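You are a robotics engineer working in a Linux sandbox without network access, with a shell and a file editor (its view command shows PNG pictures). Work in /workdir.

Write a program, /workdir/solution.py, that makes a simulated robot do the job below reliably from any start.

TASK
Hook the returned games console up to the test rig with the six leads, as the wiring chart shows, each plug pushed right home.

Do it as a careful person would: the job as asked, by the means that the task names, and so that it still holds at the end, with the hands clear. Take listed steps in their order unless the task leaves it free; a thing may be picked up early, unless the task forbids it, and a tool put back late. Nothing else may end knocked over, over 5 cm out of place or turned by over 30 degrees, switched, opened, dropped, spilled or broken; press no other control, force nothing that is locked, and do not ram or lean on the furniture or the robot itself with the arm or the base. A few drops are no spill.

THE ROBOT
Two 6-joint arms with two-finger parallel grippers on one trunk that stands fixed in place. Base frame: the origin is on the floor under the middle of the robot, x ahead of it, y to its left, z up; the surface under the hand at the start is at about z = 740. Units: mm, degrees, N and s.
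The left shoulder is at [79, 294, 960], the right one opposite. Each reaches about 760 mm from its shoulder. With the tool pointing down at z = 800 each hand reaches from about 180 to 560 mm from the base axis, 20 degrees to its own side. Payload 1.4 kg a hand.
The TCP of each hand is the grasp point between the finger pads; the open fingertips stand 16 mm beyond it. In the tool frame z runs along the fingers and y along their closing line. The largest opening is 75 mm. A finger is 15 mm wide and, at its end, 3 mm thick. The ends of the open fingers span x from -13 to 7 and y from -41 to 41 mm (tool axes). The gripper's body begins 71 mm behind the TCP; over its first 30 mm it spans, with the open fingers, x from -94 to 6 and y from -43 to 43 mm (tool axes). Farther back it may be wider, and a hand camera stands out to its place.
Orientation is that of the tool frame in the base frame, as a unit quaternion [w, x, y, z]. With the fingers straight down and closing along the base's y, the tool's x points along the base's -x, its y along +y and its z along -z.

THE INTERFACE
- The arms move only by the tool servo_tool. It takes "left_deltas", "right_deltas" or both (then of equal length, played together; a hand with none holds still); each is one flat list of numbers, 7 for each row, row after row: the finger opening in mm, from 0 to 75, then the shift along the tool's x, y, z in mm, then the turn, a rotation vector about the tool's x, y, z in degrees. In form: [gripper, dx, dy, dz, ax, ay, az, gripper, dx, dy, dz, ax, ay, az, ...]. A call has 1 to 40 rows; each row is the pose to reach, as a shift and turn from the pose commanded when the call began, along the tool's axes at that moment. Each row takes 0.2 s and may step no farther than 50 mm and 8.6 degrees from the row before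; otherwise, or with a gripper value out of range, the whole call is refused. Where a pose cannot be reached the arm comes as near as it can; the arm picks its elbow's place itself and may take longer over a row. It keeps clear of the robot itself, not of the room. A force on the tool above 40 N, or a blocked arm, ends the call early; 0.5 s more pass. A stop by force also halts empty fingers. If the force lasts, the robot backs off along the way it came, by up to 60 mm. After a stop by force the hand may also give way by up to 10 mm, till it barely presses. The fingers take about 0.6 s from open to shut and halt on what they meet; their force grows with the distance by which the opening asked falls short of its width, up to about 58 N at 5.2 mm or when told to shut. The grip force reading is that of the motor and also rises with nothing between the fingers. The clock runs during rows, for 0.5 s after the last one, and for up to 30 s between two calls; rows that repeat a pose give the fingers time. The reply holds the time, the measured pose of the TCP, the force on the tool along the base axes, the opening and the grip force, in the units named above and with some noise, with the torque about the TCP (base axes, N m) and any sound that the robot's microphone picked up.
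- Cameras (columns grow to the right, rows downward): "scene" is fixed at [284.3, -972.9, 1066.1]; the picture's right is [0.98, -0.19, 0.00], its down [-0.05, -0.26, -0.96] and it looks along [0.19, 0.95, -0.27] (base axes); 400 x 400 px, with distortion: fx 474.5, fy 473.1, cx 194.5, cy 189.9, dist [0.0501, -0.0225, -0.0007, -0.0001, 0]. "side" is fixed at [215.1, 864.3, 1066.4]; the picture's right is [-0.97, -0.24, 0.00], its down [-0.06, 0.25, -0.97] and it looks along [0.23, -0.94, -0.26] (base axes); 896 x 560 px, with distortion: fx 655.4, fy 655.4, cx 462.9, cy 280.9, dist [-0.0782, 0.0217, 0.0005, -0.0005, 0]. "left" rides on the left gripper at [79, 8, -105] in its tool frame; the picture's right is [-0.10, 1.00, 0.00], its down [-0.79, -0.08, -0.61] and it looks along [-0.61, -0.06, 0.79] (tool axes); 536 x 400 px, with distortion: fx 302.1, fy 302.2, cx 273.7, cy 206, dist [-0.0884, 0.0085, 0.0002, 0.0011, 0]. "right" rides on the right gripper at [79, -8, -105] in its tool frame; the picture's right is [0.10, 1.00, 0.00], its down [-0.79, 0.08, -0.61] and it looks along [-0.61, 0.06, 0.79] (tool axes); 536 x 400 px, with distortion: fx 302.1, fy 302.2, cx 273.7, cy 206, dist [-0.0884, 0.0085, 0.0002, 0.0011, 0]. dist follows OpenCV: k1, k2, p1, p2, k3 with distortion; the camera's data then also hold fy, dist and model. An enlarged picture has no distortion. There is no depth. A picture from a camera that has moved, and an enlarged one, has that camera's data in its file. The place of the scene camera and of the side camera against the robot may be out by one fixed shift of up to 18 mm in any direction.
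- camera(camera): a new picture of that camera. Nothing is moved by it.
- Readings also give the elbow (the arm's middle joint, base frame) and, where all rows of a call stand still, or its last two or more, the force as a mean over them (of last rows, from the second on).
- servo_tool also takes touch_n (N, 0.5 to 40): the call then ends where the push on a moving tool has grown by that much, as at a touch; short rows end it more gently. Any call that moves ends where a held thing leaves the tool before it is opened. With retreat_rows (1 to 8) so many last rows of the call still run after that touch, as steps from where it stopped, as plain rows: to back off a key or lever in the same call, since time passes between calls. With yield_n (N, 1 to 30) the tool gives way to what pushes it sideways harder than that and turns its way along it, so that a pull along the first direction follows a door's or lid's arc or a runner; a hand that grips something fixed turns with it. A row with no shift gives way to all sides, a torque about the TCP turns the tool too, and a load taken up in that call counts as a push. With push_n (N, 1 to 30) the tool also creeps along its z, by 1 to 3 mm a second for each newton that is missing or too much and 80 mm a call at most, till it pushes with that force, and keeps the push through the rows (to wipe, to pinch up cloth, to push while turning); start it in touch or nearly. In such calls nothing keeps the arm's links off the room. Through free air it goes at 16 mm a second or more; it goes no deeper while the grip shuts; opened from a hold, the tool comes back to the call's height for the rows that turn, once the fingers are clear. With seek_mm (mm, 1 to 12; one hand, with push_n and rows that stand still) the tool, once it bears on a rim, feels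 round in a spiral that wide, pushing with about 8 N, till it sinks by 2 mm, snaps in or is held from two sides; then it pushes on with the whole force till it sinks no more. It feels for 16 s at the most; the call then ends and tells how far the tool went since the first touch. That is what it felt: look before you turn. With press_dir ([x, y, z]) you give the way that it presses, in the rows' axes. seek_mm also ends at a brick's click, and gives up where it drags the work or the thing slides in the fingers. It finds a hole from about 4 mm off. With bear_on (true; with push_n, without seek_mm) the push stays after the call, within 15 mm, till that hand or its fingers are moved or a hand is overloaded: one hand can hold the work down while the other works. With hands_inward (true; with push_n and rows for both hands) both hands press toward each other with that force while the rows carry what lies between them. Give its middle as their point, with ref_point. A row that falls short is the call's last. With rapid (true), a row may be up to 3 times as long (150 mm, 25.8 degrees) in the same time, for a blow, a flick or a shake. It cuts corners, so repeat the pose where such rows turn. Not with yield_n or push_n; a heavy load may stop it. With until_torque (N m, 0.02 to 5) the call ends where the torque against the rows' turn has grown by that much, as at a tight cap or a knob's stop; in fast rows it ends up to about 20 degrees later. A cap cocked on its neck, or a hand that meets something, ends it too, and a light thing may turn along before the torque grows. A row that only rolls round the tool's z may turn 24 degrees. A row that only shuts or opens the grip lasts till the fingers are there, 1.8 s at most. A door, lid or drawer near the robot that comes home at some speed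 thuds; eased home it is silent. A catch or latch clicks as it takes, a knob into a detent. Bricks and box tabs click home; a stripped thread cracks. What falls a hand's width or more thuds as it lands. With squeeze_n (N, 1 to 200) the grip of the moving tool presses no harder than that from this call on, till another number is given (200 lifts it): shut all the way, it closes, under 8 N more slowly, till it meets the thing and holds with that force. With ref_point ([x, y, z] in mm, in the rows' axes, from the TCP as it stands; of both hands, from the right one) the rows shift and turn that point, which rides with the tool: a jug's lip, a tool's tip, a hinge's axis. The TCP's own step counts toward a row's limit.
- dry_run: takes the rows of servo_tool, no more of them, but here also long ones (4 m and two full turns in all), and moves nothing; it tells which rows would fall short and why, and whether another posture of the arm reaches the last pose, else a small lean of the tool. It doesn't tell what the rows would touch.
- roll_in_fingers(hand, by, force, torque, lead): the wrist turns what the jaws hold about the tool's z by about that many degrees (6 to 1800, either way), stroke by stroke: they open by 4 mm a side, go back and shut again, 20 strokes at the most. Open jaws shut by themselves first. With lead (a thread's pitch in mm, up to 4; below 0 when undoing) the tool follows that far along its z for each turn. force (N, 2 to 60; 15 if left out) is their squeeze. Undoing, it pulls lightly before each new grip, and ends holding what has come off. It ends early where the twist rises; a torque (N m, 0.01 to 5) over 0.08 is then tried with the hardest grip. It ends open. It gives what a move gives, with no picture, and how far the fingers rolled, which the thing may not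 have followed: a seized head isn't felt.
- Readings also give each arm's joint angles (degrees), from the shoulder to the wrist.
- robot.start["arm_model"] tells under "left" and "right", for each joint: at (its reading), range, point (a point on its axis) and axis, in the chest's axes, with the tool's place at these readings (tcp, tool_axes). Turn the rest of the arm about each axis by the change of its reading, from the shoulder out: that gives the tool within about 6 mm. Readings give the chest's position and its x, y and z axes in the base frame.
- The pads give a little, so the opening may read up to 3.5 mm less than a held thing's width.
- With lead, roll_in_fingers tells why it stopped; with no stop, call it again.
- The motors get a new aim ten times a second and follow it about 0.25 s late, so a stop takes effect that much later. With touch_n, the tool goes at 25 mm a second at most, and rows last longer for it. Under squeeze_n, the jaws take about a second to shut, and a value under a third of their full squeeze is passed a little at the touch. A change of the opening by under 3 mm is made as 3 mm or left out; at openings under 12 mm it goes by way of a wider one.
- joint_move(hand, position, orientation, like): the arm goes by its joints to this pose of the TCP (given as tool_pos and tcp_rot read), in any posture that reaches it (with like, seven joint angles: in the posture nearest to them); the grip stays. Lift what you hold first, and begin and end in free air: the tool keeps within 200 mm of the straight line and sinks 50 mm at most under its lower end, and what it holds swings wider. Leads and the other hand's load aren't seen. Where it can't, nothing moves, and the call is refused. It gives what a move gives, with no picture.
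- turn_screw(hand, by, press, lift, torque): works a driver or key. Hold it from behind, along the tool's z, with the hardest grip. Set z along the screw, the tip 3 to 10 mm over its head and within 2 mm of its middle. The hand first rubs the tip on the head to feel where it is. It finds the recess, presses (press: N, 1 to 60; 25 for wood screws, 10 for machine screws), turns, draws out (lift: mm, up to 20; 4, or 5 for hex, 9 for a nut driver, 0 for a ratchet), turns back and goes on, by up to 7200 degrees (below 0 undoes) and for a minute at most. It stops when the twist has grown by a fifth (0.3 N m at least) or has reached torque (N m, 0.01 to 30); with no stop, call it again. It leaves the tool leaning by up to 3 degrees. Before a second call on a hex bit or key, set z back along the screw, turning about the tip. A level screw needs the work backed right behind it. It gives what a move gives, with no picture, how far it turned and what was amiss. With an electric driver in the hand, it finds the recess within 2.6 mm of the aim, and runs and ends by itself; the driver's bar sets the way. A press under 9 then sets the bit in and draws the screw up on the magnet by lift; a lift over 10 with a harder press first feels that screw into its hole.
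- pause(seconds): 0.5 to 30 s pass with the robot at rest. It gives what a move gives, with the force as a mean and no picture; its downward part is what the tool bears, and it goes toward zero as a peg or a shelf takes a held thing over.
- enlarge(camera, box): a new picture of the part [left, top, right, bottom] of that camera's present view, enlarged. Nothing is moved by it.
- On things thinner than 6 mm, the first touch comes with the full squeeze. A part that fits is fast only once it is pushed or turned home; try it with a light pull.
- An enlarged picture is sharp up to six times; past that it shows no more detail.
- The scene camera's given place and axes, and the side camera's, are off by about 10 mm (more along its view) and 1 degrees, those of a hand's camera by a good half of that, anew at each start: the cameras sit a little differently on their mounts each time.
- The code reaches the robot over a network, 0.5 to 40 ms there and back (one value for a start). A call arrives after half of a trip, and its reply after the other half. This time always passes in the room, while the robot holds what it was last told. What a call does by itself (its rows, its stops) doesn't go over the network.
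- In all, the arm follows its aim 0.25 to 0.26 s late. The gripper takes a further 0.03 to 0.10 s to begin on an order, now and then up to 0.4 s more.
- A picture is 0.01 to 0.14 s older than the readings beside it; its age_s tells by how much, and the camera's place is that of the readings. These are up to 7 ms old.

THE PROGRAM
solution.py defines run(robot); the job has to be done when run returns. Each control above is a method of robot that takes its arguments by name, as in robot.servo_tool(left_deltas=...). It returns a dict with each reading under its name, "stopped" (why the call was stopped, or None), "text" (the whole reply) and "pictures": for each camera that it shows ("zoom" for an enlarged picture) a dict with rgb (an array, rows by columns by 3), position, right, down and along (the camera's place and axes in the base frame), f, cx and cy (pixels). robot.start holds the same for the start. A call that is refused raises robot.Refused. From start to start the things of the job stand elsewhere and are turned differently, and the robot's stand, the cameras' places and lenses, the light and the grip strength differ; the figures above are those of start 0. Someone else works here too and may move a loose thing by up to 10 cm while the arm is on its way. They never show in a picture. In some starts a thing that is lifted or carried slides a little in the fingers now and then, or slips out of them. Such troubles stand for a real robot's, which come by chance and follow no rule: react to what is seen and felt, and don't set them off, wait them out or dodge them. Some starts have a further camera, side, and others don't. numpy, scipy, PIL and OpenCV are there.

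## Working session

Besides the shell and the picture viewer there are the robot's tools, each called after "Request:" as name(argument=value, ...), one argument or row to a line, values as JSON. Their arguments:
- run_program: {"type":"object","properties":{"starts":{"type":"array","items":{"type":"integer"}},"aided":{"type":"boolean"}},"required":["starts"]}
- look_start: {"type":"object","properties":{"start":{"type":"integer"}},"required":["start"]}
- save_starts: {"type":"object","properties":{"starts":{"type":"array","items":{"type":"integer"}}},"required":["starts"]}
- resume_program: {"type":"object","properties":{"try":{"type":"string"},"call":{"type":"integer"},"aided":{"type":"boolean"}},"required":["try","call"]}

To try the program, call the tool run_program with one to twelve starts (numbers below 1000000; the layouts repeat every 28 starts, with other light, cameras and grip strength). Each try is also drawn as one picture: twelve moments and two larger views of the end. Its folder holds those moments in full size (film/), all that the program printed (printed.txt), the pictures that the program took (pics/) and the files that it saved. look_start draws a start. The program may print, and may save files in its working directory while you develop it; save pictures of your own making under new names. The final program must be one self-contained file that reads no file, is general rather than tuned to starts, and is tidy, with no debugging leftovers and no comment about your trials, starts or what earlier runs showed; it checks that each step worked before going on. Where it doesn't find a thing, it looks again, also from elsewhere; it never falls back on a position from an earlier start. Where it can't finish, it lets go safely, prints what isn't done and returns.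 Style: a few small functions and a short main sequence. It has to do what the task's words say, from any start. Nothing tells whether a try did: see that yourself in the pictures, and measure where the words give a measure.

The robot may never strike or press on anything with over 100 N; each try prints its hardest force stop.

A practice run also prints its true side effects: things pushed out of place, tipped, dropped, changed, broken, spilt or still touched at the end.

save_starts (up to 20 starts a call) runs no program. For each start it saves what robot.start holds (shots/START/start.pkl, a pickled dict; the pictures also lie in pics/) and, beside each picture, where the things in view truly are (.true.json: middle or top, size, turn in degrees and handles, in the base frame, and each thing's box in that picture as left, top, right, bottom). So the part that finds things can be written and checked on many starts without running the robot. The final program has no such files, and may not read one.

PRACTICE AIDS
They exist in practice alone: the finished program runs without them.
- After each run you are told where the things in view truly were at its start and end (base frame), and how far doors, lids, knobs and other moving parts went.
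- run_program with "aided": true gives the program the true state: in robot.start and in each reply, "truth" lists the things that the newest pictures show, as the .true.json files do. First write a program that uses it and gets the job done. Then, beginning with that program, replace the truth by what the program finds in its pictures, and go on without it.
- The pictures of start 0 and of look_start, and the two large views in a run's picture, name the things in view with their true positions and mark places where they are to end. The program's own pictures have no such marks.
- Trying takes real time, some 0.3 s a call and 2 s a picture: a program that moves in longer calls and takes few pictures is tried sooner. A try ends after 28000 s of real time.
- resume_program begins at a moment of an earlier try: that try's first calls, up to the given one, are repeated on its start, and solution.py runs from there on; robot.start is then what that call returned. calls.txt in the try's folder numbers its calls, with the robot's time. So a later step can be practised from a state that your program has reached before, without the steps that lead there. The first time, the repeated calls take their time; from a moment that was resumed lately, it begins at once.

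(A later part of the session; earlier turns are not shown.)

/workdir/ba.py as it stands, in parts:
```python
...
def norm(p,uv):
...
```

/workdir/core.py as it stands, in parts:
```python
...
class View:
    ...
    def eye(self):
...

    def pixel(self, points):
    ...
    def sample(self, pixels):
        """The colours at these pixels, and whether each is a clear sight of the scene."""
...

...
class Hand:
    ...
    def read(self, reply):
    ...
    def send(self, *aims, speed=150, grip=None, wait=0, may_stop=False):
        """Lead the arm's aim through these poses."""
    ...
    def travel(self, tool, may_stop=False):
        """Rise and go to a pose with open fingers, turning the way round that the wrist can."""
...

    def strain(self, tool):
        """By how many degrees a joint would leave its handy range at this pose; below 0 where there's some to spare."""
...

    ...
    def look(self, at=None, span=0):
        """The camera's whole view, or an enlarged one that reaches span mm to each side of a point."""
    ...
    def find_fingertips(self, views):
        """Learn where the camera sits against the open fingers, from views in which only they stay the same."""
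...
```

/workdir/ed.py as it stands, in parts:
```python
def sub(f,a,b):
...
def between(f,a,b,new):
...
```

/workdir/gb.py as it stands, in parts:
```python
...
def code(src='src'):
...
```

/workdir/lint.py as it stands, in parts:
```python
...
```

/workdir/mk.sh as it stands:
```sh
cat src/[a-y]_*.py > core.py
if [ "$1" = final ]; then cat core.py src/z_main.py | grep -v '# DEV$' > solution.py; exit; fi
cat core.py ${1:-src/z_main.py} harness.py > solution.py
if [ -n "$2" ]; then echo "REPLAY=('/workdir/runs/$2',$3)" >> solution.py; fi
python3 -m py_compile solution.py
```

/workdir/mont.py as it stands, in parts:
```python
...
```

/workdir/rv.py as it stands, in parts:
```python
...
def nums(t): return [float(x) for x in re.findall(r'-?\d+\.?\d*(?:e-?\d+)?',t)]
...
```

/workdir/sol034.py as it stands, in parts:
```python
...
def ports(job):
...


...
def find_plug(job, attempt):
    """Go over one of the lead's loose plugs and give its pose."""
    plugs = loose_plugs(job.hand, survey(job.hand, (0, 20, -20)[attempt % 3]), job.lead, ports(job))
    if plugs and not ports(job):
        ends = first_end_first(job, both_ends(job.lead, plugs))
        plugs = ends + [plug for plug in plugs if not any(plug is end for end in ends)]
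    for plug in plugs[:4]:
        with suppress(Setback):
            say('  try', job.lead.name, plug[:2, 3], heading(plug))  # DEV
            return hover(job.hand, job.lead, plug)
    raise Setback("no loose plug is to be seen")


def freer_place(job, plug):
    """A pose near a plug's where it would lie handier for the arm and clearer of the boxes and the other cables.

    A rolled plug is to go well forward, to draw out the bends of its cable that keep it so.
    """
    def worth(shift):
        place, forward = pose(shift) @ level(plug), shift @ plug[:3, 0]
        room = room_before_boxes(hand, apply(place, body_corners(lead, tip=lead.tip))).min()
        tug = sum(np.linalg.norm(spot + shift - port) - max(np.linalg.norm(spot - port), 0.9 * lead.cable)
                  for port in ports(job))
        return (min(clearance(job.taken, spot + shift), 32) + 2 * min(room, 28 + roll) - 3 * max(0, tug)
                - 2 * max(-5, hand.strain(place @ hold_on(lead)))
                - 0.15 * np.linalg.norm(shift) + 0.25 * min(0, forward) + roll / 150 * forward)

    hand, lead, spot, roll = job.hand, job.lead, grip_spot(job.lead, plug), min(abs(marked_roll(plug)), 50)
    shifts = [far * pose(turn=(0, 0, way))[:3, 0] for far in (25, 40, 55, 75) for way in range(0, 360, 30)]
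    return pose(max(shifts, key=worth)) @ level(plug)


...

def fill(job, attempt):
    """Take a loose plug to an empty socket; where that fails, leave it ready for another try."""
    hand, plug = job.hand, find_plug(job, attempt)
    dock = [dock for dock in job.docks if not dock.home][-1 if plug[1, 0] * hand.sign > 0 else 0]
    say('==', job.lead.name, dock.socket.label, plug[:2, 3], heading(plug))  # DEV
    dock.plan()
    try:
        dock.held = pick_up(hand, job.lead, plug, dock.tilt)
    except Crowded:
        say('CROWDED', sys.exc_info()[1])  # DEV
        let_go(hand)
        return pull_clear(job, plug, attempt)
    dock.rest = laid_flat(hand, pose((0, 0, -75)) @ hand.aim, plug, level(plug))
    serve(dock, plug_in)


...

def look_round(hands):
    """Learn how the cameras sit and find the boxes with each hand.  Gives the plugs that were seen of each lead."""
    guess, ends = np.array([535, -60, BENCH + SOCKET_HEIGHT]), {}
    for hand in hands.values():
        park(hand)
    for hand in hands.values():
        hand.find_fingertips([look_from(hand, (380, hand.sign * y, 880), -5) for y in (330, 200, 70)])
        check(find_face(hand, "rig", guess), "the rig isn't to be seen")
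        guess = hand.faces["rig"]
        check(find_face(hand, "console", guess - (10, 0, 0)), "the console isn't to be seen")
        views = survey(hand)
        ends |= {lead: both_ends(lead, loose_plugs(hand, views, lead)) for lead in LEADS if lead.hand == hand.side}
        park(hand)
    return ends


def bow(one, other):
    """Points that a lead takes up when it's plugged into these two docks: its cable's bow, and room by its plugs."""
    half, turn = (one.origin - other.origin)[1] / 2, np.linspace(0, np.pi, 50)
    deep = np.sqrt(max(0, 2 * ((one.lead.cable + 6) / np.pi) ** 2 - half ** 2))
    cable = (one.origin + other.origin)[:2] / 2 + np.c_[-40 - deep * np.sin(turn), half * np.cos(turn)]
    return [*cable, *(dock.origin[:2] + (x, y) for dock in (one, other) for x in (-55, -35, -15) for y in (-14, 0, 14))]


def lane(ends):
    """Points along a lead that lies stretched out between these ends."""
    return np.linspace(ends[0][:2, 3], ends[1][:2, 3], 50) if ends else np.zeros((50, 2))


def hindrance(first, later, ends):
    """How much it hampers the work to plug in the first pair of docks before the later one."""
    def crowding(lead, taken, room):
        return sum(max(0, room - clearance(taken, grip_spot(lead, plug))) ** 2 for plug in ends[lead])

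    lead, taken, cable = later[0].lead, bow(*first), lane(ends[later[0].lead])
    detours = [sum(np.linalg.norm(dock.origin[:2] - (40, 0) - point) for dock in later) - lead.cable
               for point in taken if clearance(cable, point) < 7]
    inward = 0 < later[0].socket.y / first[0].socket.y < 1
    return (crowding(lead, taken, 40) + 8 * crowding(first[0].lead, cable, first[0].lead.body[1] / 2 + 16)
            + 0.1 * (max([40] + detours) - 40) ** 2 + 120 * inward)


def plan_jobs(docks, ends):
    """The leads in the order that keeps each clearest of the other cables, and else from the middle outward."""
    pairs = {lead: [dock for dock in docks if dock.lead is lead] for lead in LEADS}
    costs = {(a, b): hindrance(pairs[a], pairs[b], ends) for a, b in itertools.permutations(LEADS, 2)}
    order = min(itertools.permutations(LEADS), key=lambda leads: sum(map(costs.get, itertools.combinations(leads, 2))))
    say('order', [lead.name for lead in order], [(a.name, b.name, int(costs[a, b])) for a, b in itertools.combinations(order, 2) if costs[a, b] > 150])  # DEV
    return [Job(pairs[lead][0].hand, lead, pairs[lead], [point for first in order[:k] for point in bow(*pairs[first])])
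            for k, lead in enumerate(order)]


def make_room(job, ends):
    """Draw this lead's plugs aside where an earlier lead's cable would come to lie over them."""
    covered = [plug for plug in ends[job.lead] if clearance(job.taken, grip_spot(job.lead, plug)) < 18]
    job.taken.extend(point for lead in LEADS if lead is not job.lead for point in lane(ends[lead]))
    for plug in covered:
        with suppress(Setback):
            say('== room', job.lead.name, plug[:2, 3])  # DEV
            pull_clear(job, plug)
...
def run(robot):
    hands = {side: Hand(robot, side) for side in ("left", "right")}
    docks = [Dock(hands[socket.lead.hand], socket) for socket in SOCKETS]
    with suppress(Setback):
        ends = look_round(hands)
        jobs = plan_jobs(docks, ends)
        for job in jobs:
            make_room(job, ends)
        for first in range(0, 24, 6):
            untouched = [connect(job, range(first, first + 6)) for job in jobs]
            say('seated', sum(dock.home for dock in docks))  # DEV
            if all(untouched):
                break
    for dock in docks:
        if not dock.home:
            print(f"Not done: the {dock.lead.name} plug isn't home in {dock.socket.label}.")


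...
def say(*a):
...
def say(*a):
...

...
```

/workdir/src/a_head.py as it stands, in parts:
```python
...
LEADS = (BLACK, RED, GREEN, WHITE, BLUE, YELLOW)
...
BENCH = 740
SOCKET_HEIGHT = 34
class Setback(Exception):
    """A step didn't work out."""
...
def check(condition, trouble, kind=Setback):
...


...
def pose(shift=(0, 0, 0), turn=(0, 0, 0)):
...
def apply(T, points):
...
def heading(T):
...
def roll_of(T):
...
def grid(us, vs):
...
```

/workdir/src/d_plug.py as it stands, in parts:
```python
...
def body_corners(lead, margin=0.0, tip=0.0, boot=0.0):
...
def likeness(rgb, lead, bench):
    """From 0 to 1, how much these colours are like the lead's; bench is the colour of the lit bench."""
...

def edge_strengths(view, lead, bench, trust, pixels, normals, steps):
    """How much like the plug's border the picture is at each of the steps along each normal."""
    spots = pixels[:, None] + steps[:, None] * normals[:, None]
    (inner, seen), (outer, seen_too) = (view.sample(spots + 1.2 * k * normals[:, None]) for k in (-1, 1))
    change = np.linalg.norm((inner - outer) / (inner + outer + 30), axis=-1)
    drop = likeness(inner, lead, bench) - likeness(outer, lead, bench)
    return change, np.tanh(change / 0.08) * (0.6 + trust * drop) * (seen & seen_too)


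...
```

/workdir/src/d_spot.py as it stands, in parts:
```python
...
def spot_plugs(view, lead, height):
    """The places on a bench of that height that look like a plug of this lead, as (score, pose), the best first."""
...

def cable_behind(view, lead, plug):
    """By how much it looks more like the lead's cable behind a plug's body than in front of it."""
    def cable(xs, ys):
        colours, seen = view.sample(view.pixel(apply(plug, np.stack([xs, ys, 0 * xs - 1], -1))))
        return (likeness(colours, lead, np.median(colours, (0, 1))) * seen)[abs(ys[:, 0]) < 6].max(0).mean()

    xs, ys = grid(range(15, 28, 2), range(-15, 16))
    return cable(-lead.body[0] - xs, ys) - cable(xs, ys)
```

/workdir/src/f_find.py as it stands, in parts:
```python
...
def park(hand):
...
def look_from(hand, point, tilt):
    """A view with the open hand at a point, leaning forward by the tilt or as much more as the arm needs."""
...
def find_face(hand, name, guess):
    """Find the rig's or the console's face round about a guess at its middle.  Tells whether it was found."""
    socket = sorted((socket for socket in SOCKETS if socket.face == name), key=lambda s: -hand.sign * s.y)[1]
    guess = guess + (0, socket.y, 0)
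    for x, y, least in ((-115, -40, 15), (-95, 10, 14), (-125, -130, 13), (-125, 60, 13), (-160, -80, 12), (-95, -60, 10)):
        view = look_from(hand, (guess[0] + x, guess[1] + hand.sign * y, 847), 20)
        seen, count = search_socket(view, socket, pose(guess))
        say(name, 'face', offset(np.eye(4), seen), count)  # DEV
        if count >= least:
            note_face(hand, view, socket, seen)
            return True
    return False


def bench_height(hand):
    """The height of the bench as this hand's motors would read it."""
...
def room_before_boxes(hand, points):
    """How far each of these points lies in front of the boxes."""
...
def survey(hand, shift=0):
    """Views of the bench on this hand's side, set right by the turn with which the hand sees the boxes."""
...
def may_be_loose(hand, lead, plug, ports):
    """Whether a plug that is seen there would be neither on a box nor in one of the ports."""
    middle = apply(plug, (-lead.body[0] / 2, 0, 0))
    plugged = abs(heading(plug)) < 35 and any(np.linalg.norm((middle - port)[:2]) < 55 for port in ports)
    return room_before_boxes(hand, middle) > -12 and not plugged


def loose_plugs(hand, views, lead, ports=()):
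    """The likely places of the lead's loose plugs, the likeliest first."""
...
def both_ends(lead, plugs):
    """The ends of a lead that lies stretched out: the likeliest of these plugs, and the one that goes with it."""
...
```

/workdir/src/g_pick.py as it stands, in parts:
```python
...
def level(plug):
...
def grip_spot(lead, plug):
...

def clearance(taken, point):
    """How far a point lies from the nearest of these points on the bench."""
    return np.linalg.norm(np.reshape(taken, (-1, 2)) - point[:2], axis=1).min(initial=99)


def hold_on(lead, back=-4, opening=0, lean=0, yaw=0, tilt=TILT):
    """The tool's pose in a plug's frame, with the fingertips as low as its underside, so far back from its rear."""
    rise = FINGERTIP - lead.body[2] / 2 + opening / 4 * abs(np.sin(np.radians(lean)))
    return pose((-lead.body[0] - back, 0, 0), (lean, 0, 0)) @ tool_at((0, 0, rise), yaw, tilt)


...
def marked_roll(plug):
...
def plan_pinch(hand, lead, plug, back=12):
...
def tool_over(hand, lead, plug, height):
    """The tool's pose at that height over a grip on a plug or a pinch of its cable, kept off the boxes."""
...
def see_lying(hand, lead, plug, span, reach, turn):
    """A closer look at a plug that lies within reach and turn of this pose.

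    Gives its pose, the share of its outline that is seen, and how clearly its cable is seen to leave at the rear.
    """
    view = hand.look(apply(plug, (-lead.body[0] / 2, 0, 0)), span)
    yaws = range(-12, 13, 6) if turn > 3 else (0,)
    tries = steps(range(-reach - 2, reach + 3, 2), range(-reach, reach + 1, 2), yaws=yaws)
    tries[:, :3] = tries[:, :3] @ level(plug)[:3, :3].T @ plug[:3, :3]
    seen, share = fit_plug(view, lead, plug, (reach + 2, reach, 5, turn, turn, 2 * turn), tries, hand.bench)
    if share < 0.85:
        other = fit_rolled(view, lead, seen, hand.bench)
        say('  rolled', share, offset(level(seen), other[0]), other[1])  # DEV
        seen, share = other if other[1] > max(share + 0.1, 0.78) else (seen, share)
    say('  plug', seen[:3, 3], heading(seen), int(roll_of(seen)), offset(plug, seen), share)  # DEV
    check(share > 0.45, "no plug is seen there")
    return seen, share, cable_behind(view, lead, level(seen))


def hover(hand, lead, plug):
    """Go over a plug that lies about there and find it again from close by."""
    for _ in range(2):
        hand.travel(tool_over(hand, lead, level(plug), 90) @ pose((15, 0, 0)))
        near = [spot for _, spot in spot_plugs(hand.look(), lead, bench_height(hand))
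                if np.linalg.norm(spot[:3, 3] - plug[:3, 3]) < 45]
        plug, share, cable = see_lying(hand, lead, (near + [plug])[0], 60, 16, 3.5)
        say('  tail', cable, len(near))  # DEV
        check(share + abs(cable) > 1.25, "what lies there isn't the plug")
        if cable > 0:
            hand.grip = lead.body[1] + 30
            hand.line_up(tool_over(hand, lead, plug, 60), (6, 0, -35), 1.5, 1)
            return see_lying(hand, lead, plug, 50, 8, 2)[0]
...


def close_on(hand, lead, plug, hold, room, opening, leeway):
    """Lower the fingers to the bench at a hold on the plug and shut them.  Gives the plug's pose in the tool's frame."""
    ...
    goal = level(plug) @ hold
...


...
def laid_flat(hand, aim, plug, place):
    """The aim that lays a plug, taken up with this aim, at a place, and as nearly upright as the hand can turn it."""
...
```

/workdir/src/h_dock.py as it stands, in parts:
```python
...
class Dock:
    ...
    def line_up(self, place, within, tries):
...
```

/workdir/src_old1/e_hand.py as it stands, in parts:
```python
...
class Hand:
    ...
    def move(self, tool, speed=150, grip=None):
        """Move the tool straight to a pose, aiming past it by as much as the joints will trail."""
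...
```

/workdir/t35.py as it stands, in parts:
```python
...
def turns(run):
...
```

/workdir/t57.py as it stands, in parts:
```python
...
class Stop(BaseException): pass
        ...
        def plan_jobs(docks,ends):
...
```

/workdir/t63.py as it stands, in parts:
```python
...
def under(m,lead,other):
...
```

```bash
cd /workdir && cat ed.py && cp -r src src_old8 && cat > tmp/e.py <<'EOF'
from ed import *
s=open('src/d_spot.py').read()
s=s[:s.index('def cable_behind')]+'''def turned_round(lead, plug):
    return plug @ pose((-lead.body[0], 0, 0), (0, 0, 180))


def cable_behind(view, lead, plug):
    """From 0 to 1, how clearly a strand of the lead's colour is seen behind a plug's body."""
    xs, ys = grid(-lead.body[0] - np.arange(15, 28, 2), range(-35, 36))
    colours, seen = view.sample(view.pixel(apply(plug, np.stack([xs, ys, 0 * xs - 1], -1))))
    strand = np.clip(np.minimum(*(contrast(colours, np.roll(colours, k, 0)) for k in (-5, 5))) / 0.3, 0, 1)
    return (strand * likeness(colours, lead, np.median(colours, (0, 1))) * seen)[abs(ys[:, 0]) < 8].max(0).mean()
'''
open('src/d_spot.py','w').write(s)
sub('d_plug','''def edge_strengths(''','''def contrast(one, other):
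    return np.linalg.norm((one - other) / (one + other + 30), axis=-1)


def edge_strengths(''')
sub('d_plug','''    change = np.linalg.norm((inner - outer) / (inner + outer + 30), axis=-1)
    drop = likeness(inner, lead, bench) - likeness(outer, lead, bench)
''','''    change, drop = contrast(inner, outer), likeness(inner, lead, bench) - likeness(outer, lead, bench)
''')
sub('g_pick','''    Gives its pose, the share of its outline that is seen, and how clearly its cable is seen to leave at the rear.
''','''    Gives its pose, the share of its outline that is seen, and how clearly a cable is seen at its rear and its front.
''')
sub('g_pick','''    return seen, share, cable_behind(view, lead, level(seen))
''','''    return seen, share, *(cable_behind(view, lead, level(end)) for end in (seen, turned_round(lead, seen)))
''')
between('g_pick','def hover(','def close_on(','''def hover(hand, lead, plug, ports):
    """Go over a loose plug that lies about there and find it again from close by."""
    for _ in range(2):
        hand.travel(tool_over(hand, lead, level(plug), 90) @ pose((15, 0, 0)))
        near = [spot for spot in spot_plugs(hand.look(), lead, bench_height(hand))
                if np.linalg.norm((spot[1] - plug)[:3, 3]) < 45]
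        plug = max([(0, plug), *near], key=lambda spot: spot[0] + 0.15 * spot[1][:3, 0] @ plug[:3, 0])[1]
        plug, share, rear, front = see_lying(hand, lead, plug, 60, 16, 3.5)
        say('  tail', rear, len(near), front)  # DEV
        check(share + max(rear, front) - min(rear, front) / 2 > 1.25, "what lies there isn't the plug")
        check(may_be_loose(hand, lead, plug, ports), "that plug isn't a loose one")
        if rear > front - 0.35:
            hand.grip = lead.body[1] + 30
            hand.line_up(tool_over(hand, lead, plug, 60), (6, 0, -35), 1.5, 1)
            return see_lying(hand, lead, plug, 50, 8, 2)[0]
        plug = turned_round(lead, plug)
    raise Setback("it's unclear which way the plug points")


''')
sub('f_find','''    """Whether a plug that is seen there would be neither on a box nor in one of the ports."""''','''    """Whether a plug that is seen there would lie on the open bench, and not in one of the ports."""''')
sub('f_find','''    return room_before_boxes(hand, middle) > -12 and not plugged''','''    return middle[0] > 160 and room_before_boxes(hand, middle) > -12 and not plugged''')
s=open('src/f_find.py').read().rstrip('\n')+'''


def lane(ends):
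    """Points along a lead that lies stretched out between these ends."""
    return np.linspace(ends[0][:2, 3], ends[1][:2, 3], 50) if ends else np.zeros((50, 2))


def clearance(taken, point):
    """How far a point lies from the nearest of these points on the bench."""
    return np.linalg.norm(np.reshape(taken, (-1, 2)) - point[:2], axis=1).min(initial=99)


def width_kept(hand, views, lead, own, other):
    """The least share of its width that a lead's cable shows near another's lane: little, where it passes under."""
    spine = np.linspace(*((*own[k], bench_height(hand) + 3) for k in (4, -5)), 400)
    points, shares = spine[:, None] + np.outer(np.arange(-60, 60, 0.75), (1, 0, 0)), [1]
    near = np.array([clearance(other, point) < 50 for point in spine])
    for view in views:
        colours, seen = view.sample(view.pixel(points))
        rows = seen.all(1) & (abs(spine[:, 1] - view.eye[1]) < 170)
        if (rows & near).sum() > 30:
            like = likeness(colours, lead, np.float32(cv2.medianBlur(np.uint8(colours), 41)))
            widths = (like * (room_before_boxes(hand, points) > 15)).sum(1)
            shares.append(widths[rows & near].min() / (np.percentile(widths[rows], 40) + 1))
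    return min(shares)


def crossings(hands, views, ends):
    """The pairs of leads of which the first passes under the second."""
    kept = {(a, b): width_kept(hands[a.hand], views[a.hand], a, lane(ends[a]), lane(ends[b]))
            for a, b in itertools.permutations(LEADS, 2)
            if ends[a] and ends[b] and min(clearance(lane(ends[a]), point) for point in lane(ends[b])) < 12}
    return [(a, b) for a, b in kept if kept[a, b] < min(0.4, kept[b, a] - 0.25)]
'''
open('src/f_find.py','w').write(s)
between('g_pick','def clearance(','def hold_on(','')
between('z_main','def lane(','def hindrance(','')
between('z_main','def look_round(','def bow(','''def look_round(hands):
    """Learn how the cameras sit and find the boxes with each hand.  Gives each hand's views of the bench."""
    guess, views = np.array([535, -60, BENCH + SOCKET_HEIGHT]), {}
    for hand in hands.values():
        park(hand)
    for hand in hands.values():
        hand.find_fingertips([look_from(hand, (380, hand.sign * y, 880), -5) for y in (330, 200, 70)])
        check(find_face(hand, "rig", guess), "the rig isn't to be seen")
        guess = hand.faces["rig"]
        check(find_face(hand, "console", guess - (10, 0, 0)), "the console isn't to be seen")
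        views[hand.side] = survey(hand)
        park(hand)
    return views


''')
sub('z_main','''def plan_jobs(docks, ends):
    """The leads in the order that keeps each clearest of the other cables, and else from the middle outward."""
    pairs = {lead: [dock for dock in docks if dock.lead is lead] for lead in LEADS}
    costs = {(a, b): hindrance(pairs[a], pairs[b], ends) for a, b in itertools.permutations(LEADS, 2)}
''','''def plan_jobs(docks, ends, under):
    """The leads in the order that takes the upper ones first and keeps each clearest of the other cables."""
    pairs = {lead: [dock for dock in docks if dock.lead is lead] for lead in LEADS}
    costs = {(a, b): hindrance(pairs[a], pairs[b], ends) + 1500 * ((a, b) in under)
             for a, b in itertools.permutations(LEADS, 2)}
    say('under', [(a.name, b.name) for a, b in under])  # DEV
''')
sub('z_main','''        ends = look_round(hands)
        jobs = plan_jobs(docks, ends)
''','''        views = look_round(hands)
        ends = {lead: both_ends(lead, loose_plugs(hands[lead.hand], views[lead.hand], lead)) for lead in LEADS}
        jobs = plan_jobs(docks, ends, crossings(hands, views, ends))
''')
sub('z_main','''    for plug in plugs[:4]:
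''','''    for plug in [plug for plug in plugs if may_be_loose(job.hand, job.lead, plug, ports(job))][:4]:
''')
sub('z_main','return hover(job.hand, job.lead, plug)','return hover(job.hand, job.lead, plug, ports(job))')
between('z_main','def freer_place(','def fill(','''def freer_place(job, plug, pinch):
    """A pose near a plug's where it would lie handier for the arm and clearer of the boxes and the other cables.

    A rolled plug is to go well forward, to draw out the bends of its cable that keep it so.
    """
    def placed(shift, turn):
        return pose(spot + shift, (0, 0, turn)) @ pose(-spot) @ level(plug)

    def worth(move):
        (shift, turn), place, forward = move, placed(*move), move[0] @ plug[:3, 0]
        room = room_before_boxes(hand, apply(place, body_corners(lead, tip=lead.tip))).min()
        tug = sum(np.linalg.norm(spot + shift - port) - max(np.linalg.norm(spot - port), 0.9 * lead.cable)
                  for port in ports(job))
        return (min(clearance(job.taken, spot + shift), 32) + 2 * min(room, 28 + roll) - 3 * max(0, tug)
                - 2 * max(-5, hand.strain(place @ hold_on(lead))) - 2 * max(0, hand.strain(place @ pinch))
                - 0.15 * np.linalg.norm(shift) - 0.7 * abs(turn) + 0.25 * min(0, forward) + roll / 150 * forward)

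    hand, lead, spot, roll = job.hand, job.lead, grip_spot(job.lead, plug), min(abs(marked_roll(plug)), 50)
    shifts = [far * pose(turn=(0, 0, way))[:3, 0] for far in (25, 40, 55, 75) for way in range(0, 360, 30)]
    return placed(*max(itertools.product(shifts, (0, -35, 35)), key=worth))


def pull_clear(job, plug, attempt=0):
    """Draw a plug to a freer place by its cable and roll it flat on the way; one on edge either way round by turns."""
    hand, lead, plug = job.hand, job.lead, hover(job.hand, job.lead, plug, ports(job))
    back = 12 if marked_roll(plug) else (12, 22, 32)[attempt % 3]
    if abs(roll_of(plug)) > 60 and attempt % 3 == 1:
        plug = plug @ pose(turn=(180, 0, 0))
    hold, room = plan_pinch(hand, lead, plug, back)
    check(hold is not None, "the plug is out of reach")
    place = freer_place(job, plug, hold)
    say('  PULL', lead.name, grip_spot(lead, plug)[:2], grip_spot(lead, place)[:2], int(heading(place) - heading(plug)), clearance(job.taken, grip_spot(lead, plug)), clearance(job.taken, grip_spot(lead, place)), hand.strain(plug @ hold_on(lead)), hand.strain(place @ hold_on(lead)))  # DEV
    close_on(hand, lead, plug, hold, room, 18, 20)
    goal = laid_flat(hand, hand.aim, plug, place)
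    hand.send(pose((0, 0, 16)) @ hand.aim, pose((0, 0, 16)) @ goal, pose((0, 0, 4)) @ goal, speed=60)


''')
EOF
PYTHONPATH=. python3 tmp/e.py && sh mk.sh && python3 lint.py
```

```text
def sub(f,a,b):
    f='src/'+f+'.py'; s=open(f).read(); assert s.count(a)==1,(f,a,s.count(a)); open(f,'w').write(s.replace(a,b))
def between(f,a,b,new):
    f='src/'+f+'.py'; s=open(f).read(); i=s.index(a); j=s.index(b,i+1) if b else len(s); open(f,'w').write(s[:i]+new+s[j:])
undefined set()
unused {'live', '__init__', '__enter__', '__exit__', '__getattr__'}
```

```bash
cd /workdir && cat > t85.py <<'EOF'
"""find_face: counts of right and wrong fits"""
import sys,glob,os,pickle,itertools
from gb import *; from rv import *
g=code(); pose=g['pose']
for d in sorted(glob.glob('runs/03[4567]*'))[int(sys.argv[1])::2]:
    R=Rec(g,os.path.basename(d)); out=[]
    L=[(n,t) for n,t in R.log if n<70 and t.startswith(('rig face','console face'))]
    for n,t in L:
        name=t.split()[0]; p=nums(t); v=R.view(n); hand=R.hand(n)
        if name=='rig': continue
        socket = sorted((s for s in g['SOCKETS'] if s.face == name), key=lambda s: -hand.sign * s.y)[1]
        guess=pose(p[:3])
        fits=[g['fit_socket'](v,socket,guess@pose((5,y,z)),(20,40,20,4,4,5),24) for z,y in itertools.product((0,25),(0,-35,35,-70,70,-105,105))]
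        best=max(fits,key=lambda f:f[1])
        wrong=[f[1] for f in fits if np.linalg.norm(f[0][:3,3]-best[0][:3,3])>15]
        out.append(f'{int(p[-1])}->{best[1]}/{max(wrong+[0])}'+('!' if np.linalg.norm(best[0][:3,3]-p[:3])>15 else ''))
    print(R.run,out,flush=True)
EOF
(python3 t85.py 0 > tmp/o1 2>&1 &  python3 t85.py 1 > tmp/o2 2>&1; wait); sort tmp/o1 tmp/o2 | tr -d "'"
```

```text
Still running in the background as job /tmp/bash_jobs.1000/276f6530c0be (pid 7452).
```

```bash
cat /tmp/bash_jobs.1000/276f6530c0be/stdout | sed 's/_start/./' | paste - - 
```

```text
034.101 [26->28/11, 27->30/11]	034.107 [30->34/9, 20->28/8]
034.110 [29->33/11, 28->31/10]	034.66 [18->21/6, 24->27/13]
034.67 [17->21/7, 25->28/7]	034.69 [28->32/9, 26->29/13]
034.77 [22->26/9, 24->26/10]	034.86 [26->29/8, 26->29/10]
034.87 [30->33/10, 27->35/10]	034.93 [23->26/9, 28->31/8]
034.95 [20->25/10, 23->27/10]	034.99 [27->30/10, 26->29/10]
035.28 [13->21/7, 14->21/6, 14->19/7, 15->22/9, 24->27/10]	035.29 [22->25/5, 25->28/10]
035.32 [18->27/7, 23->29/9]	035.33 [32->35/10, 28->31/10]
035.34 [26->29/5, 23->27/11]	035.36 [19->28/7, 17->25/6]
035.40 [15->20/8, 13->20/6, 14->5/4!, 11->18/7, 12->16/5, 17->23/5]	035.42 [29->32/10, 27->33/9]
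035.44 [18->22/8, 18->22/6]	035.46 [29->32/13, 24->29/9]
035.47 [22->25/4, 30->33/7]	035.48 [32->35/7, 25->26/12]
036.52 [31->34/8, 22->27/6]	036.55 [21->25/10, 24->26/10]
037.29 [22->25/4, 25->28/11]	037.32 [15->24/9, 25->30/9]
037.33 [32->35/12, 28->31/11]	037.40 [12->18/8, 16->20/8, 14->18/6, 3->23/5!, 15->16/5]
037.41 [25->28/10, 25->29/10]	037.45 [23->26/9, 28->31/10]
037.46 [29->32/13, 23->29/10]	037.50 [26->29/8, 29->32/10]
037.54 [27->30/9, 25->30/8]	037.55 [22->25/10, 25->27/10]
037.63 [29->31/9, 26->29/12]	037.65 [22->24/9, 24->27/6]
```

```bash
cd /workdir && cat > tmp/e.py <<'EOF'
from ed import *
sub('f_find','((-115, -40, 15), (-95, 10, 14), (-125, -130, 13), (-125, 60, 13), (-160, -80, 12), (-95, -60, 10))','((-115, -40, 17), (-95, 10, 16), (-125, -130, 15), (-125, 60, 15), (-160, -80, 14), (-95, -60, 12))')
EOF
PYTHONPATH=. python3 tmp/e.py && sh mk.sh && cp solution.py sol038.py; grep -h "rig face" runs/03[47]*/log.txt | awk '{print $NF}' | sort -n | uniq -c | tr '\n' ' '
```

```text
      1 8       1 15       1 18       1 20       1 21       4 22       2 23       5 25       5 26      10 27       4 28       6 30       5 31       1 32       2 33 
```

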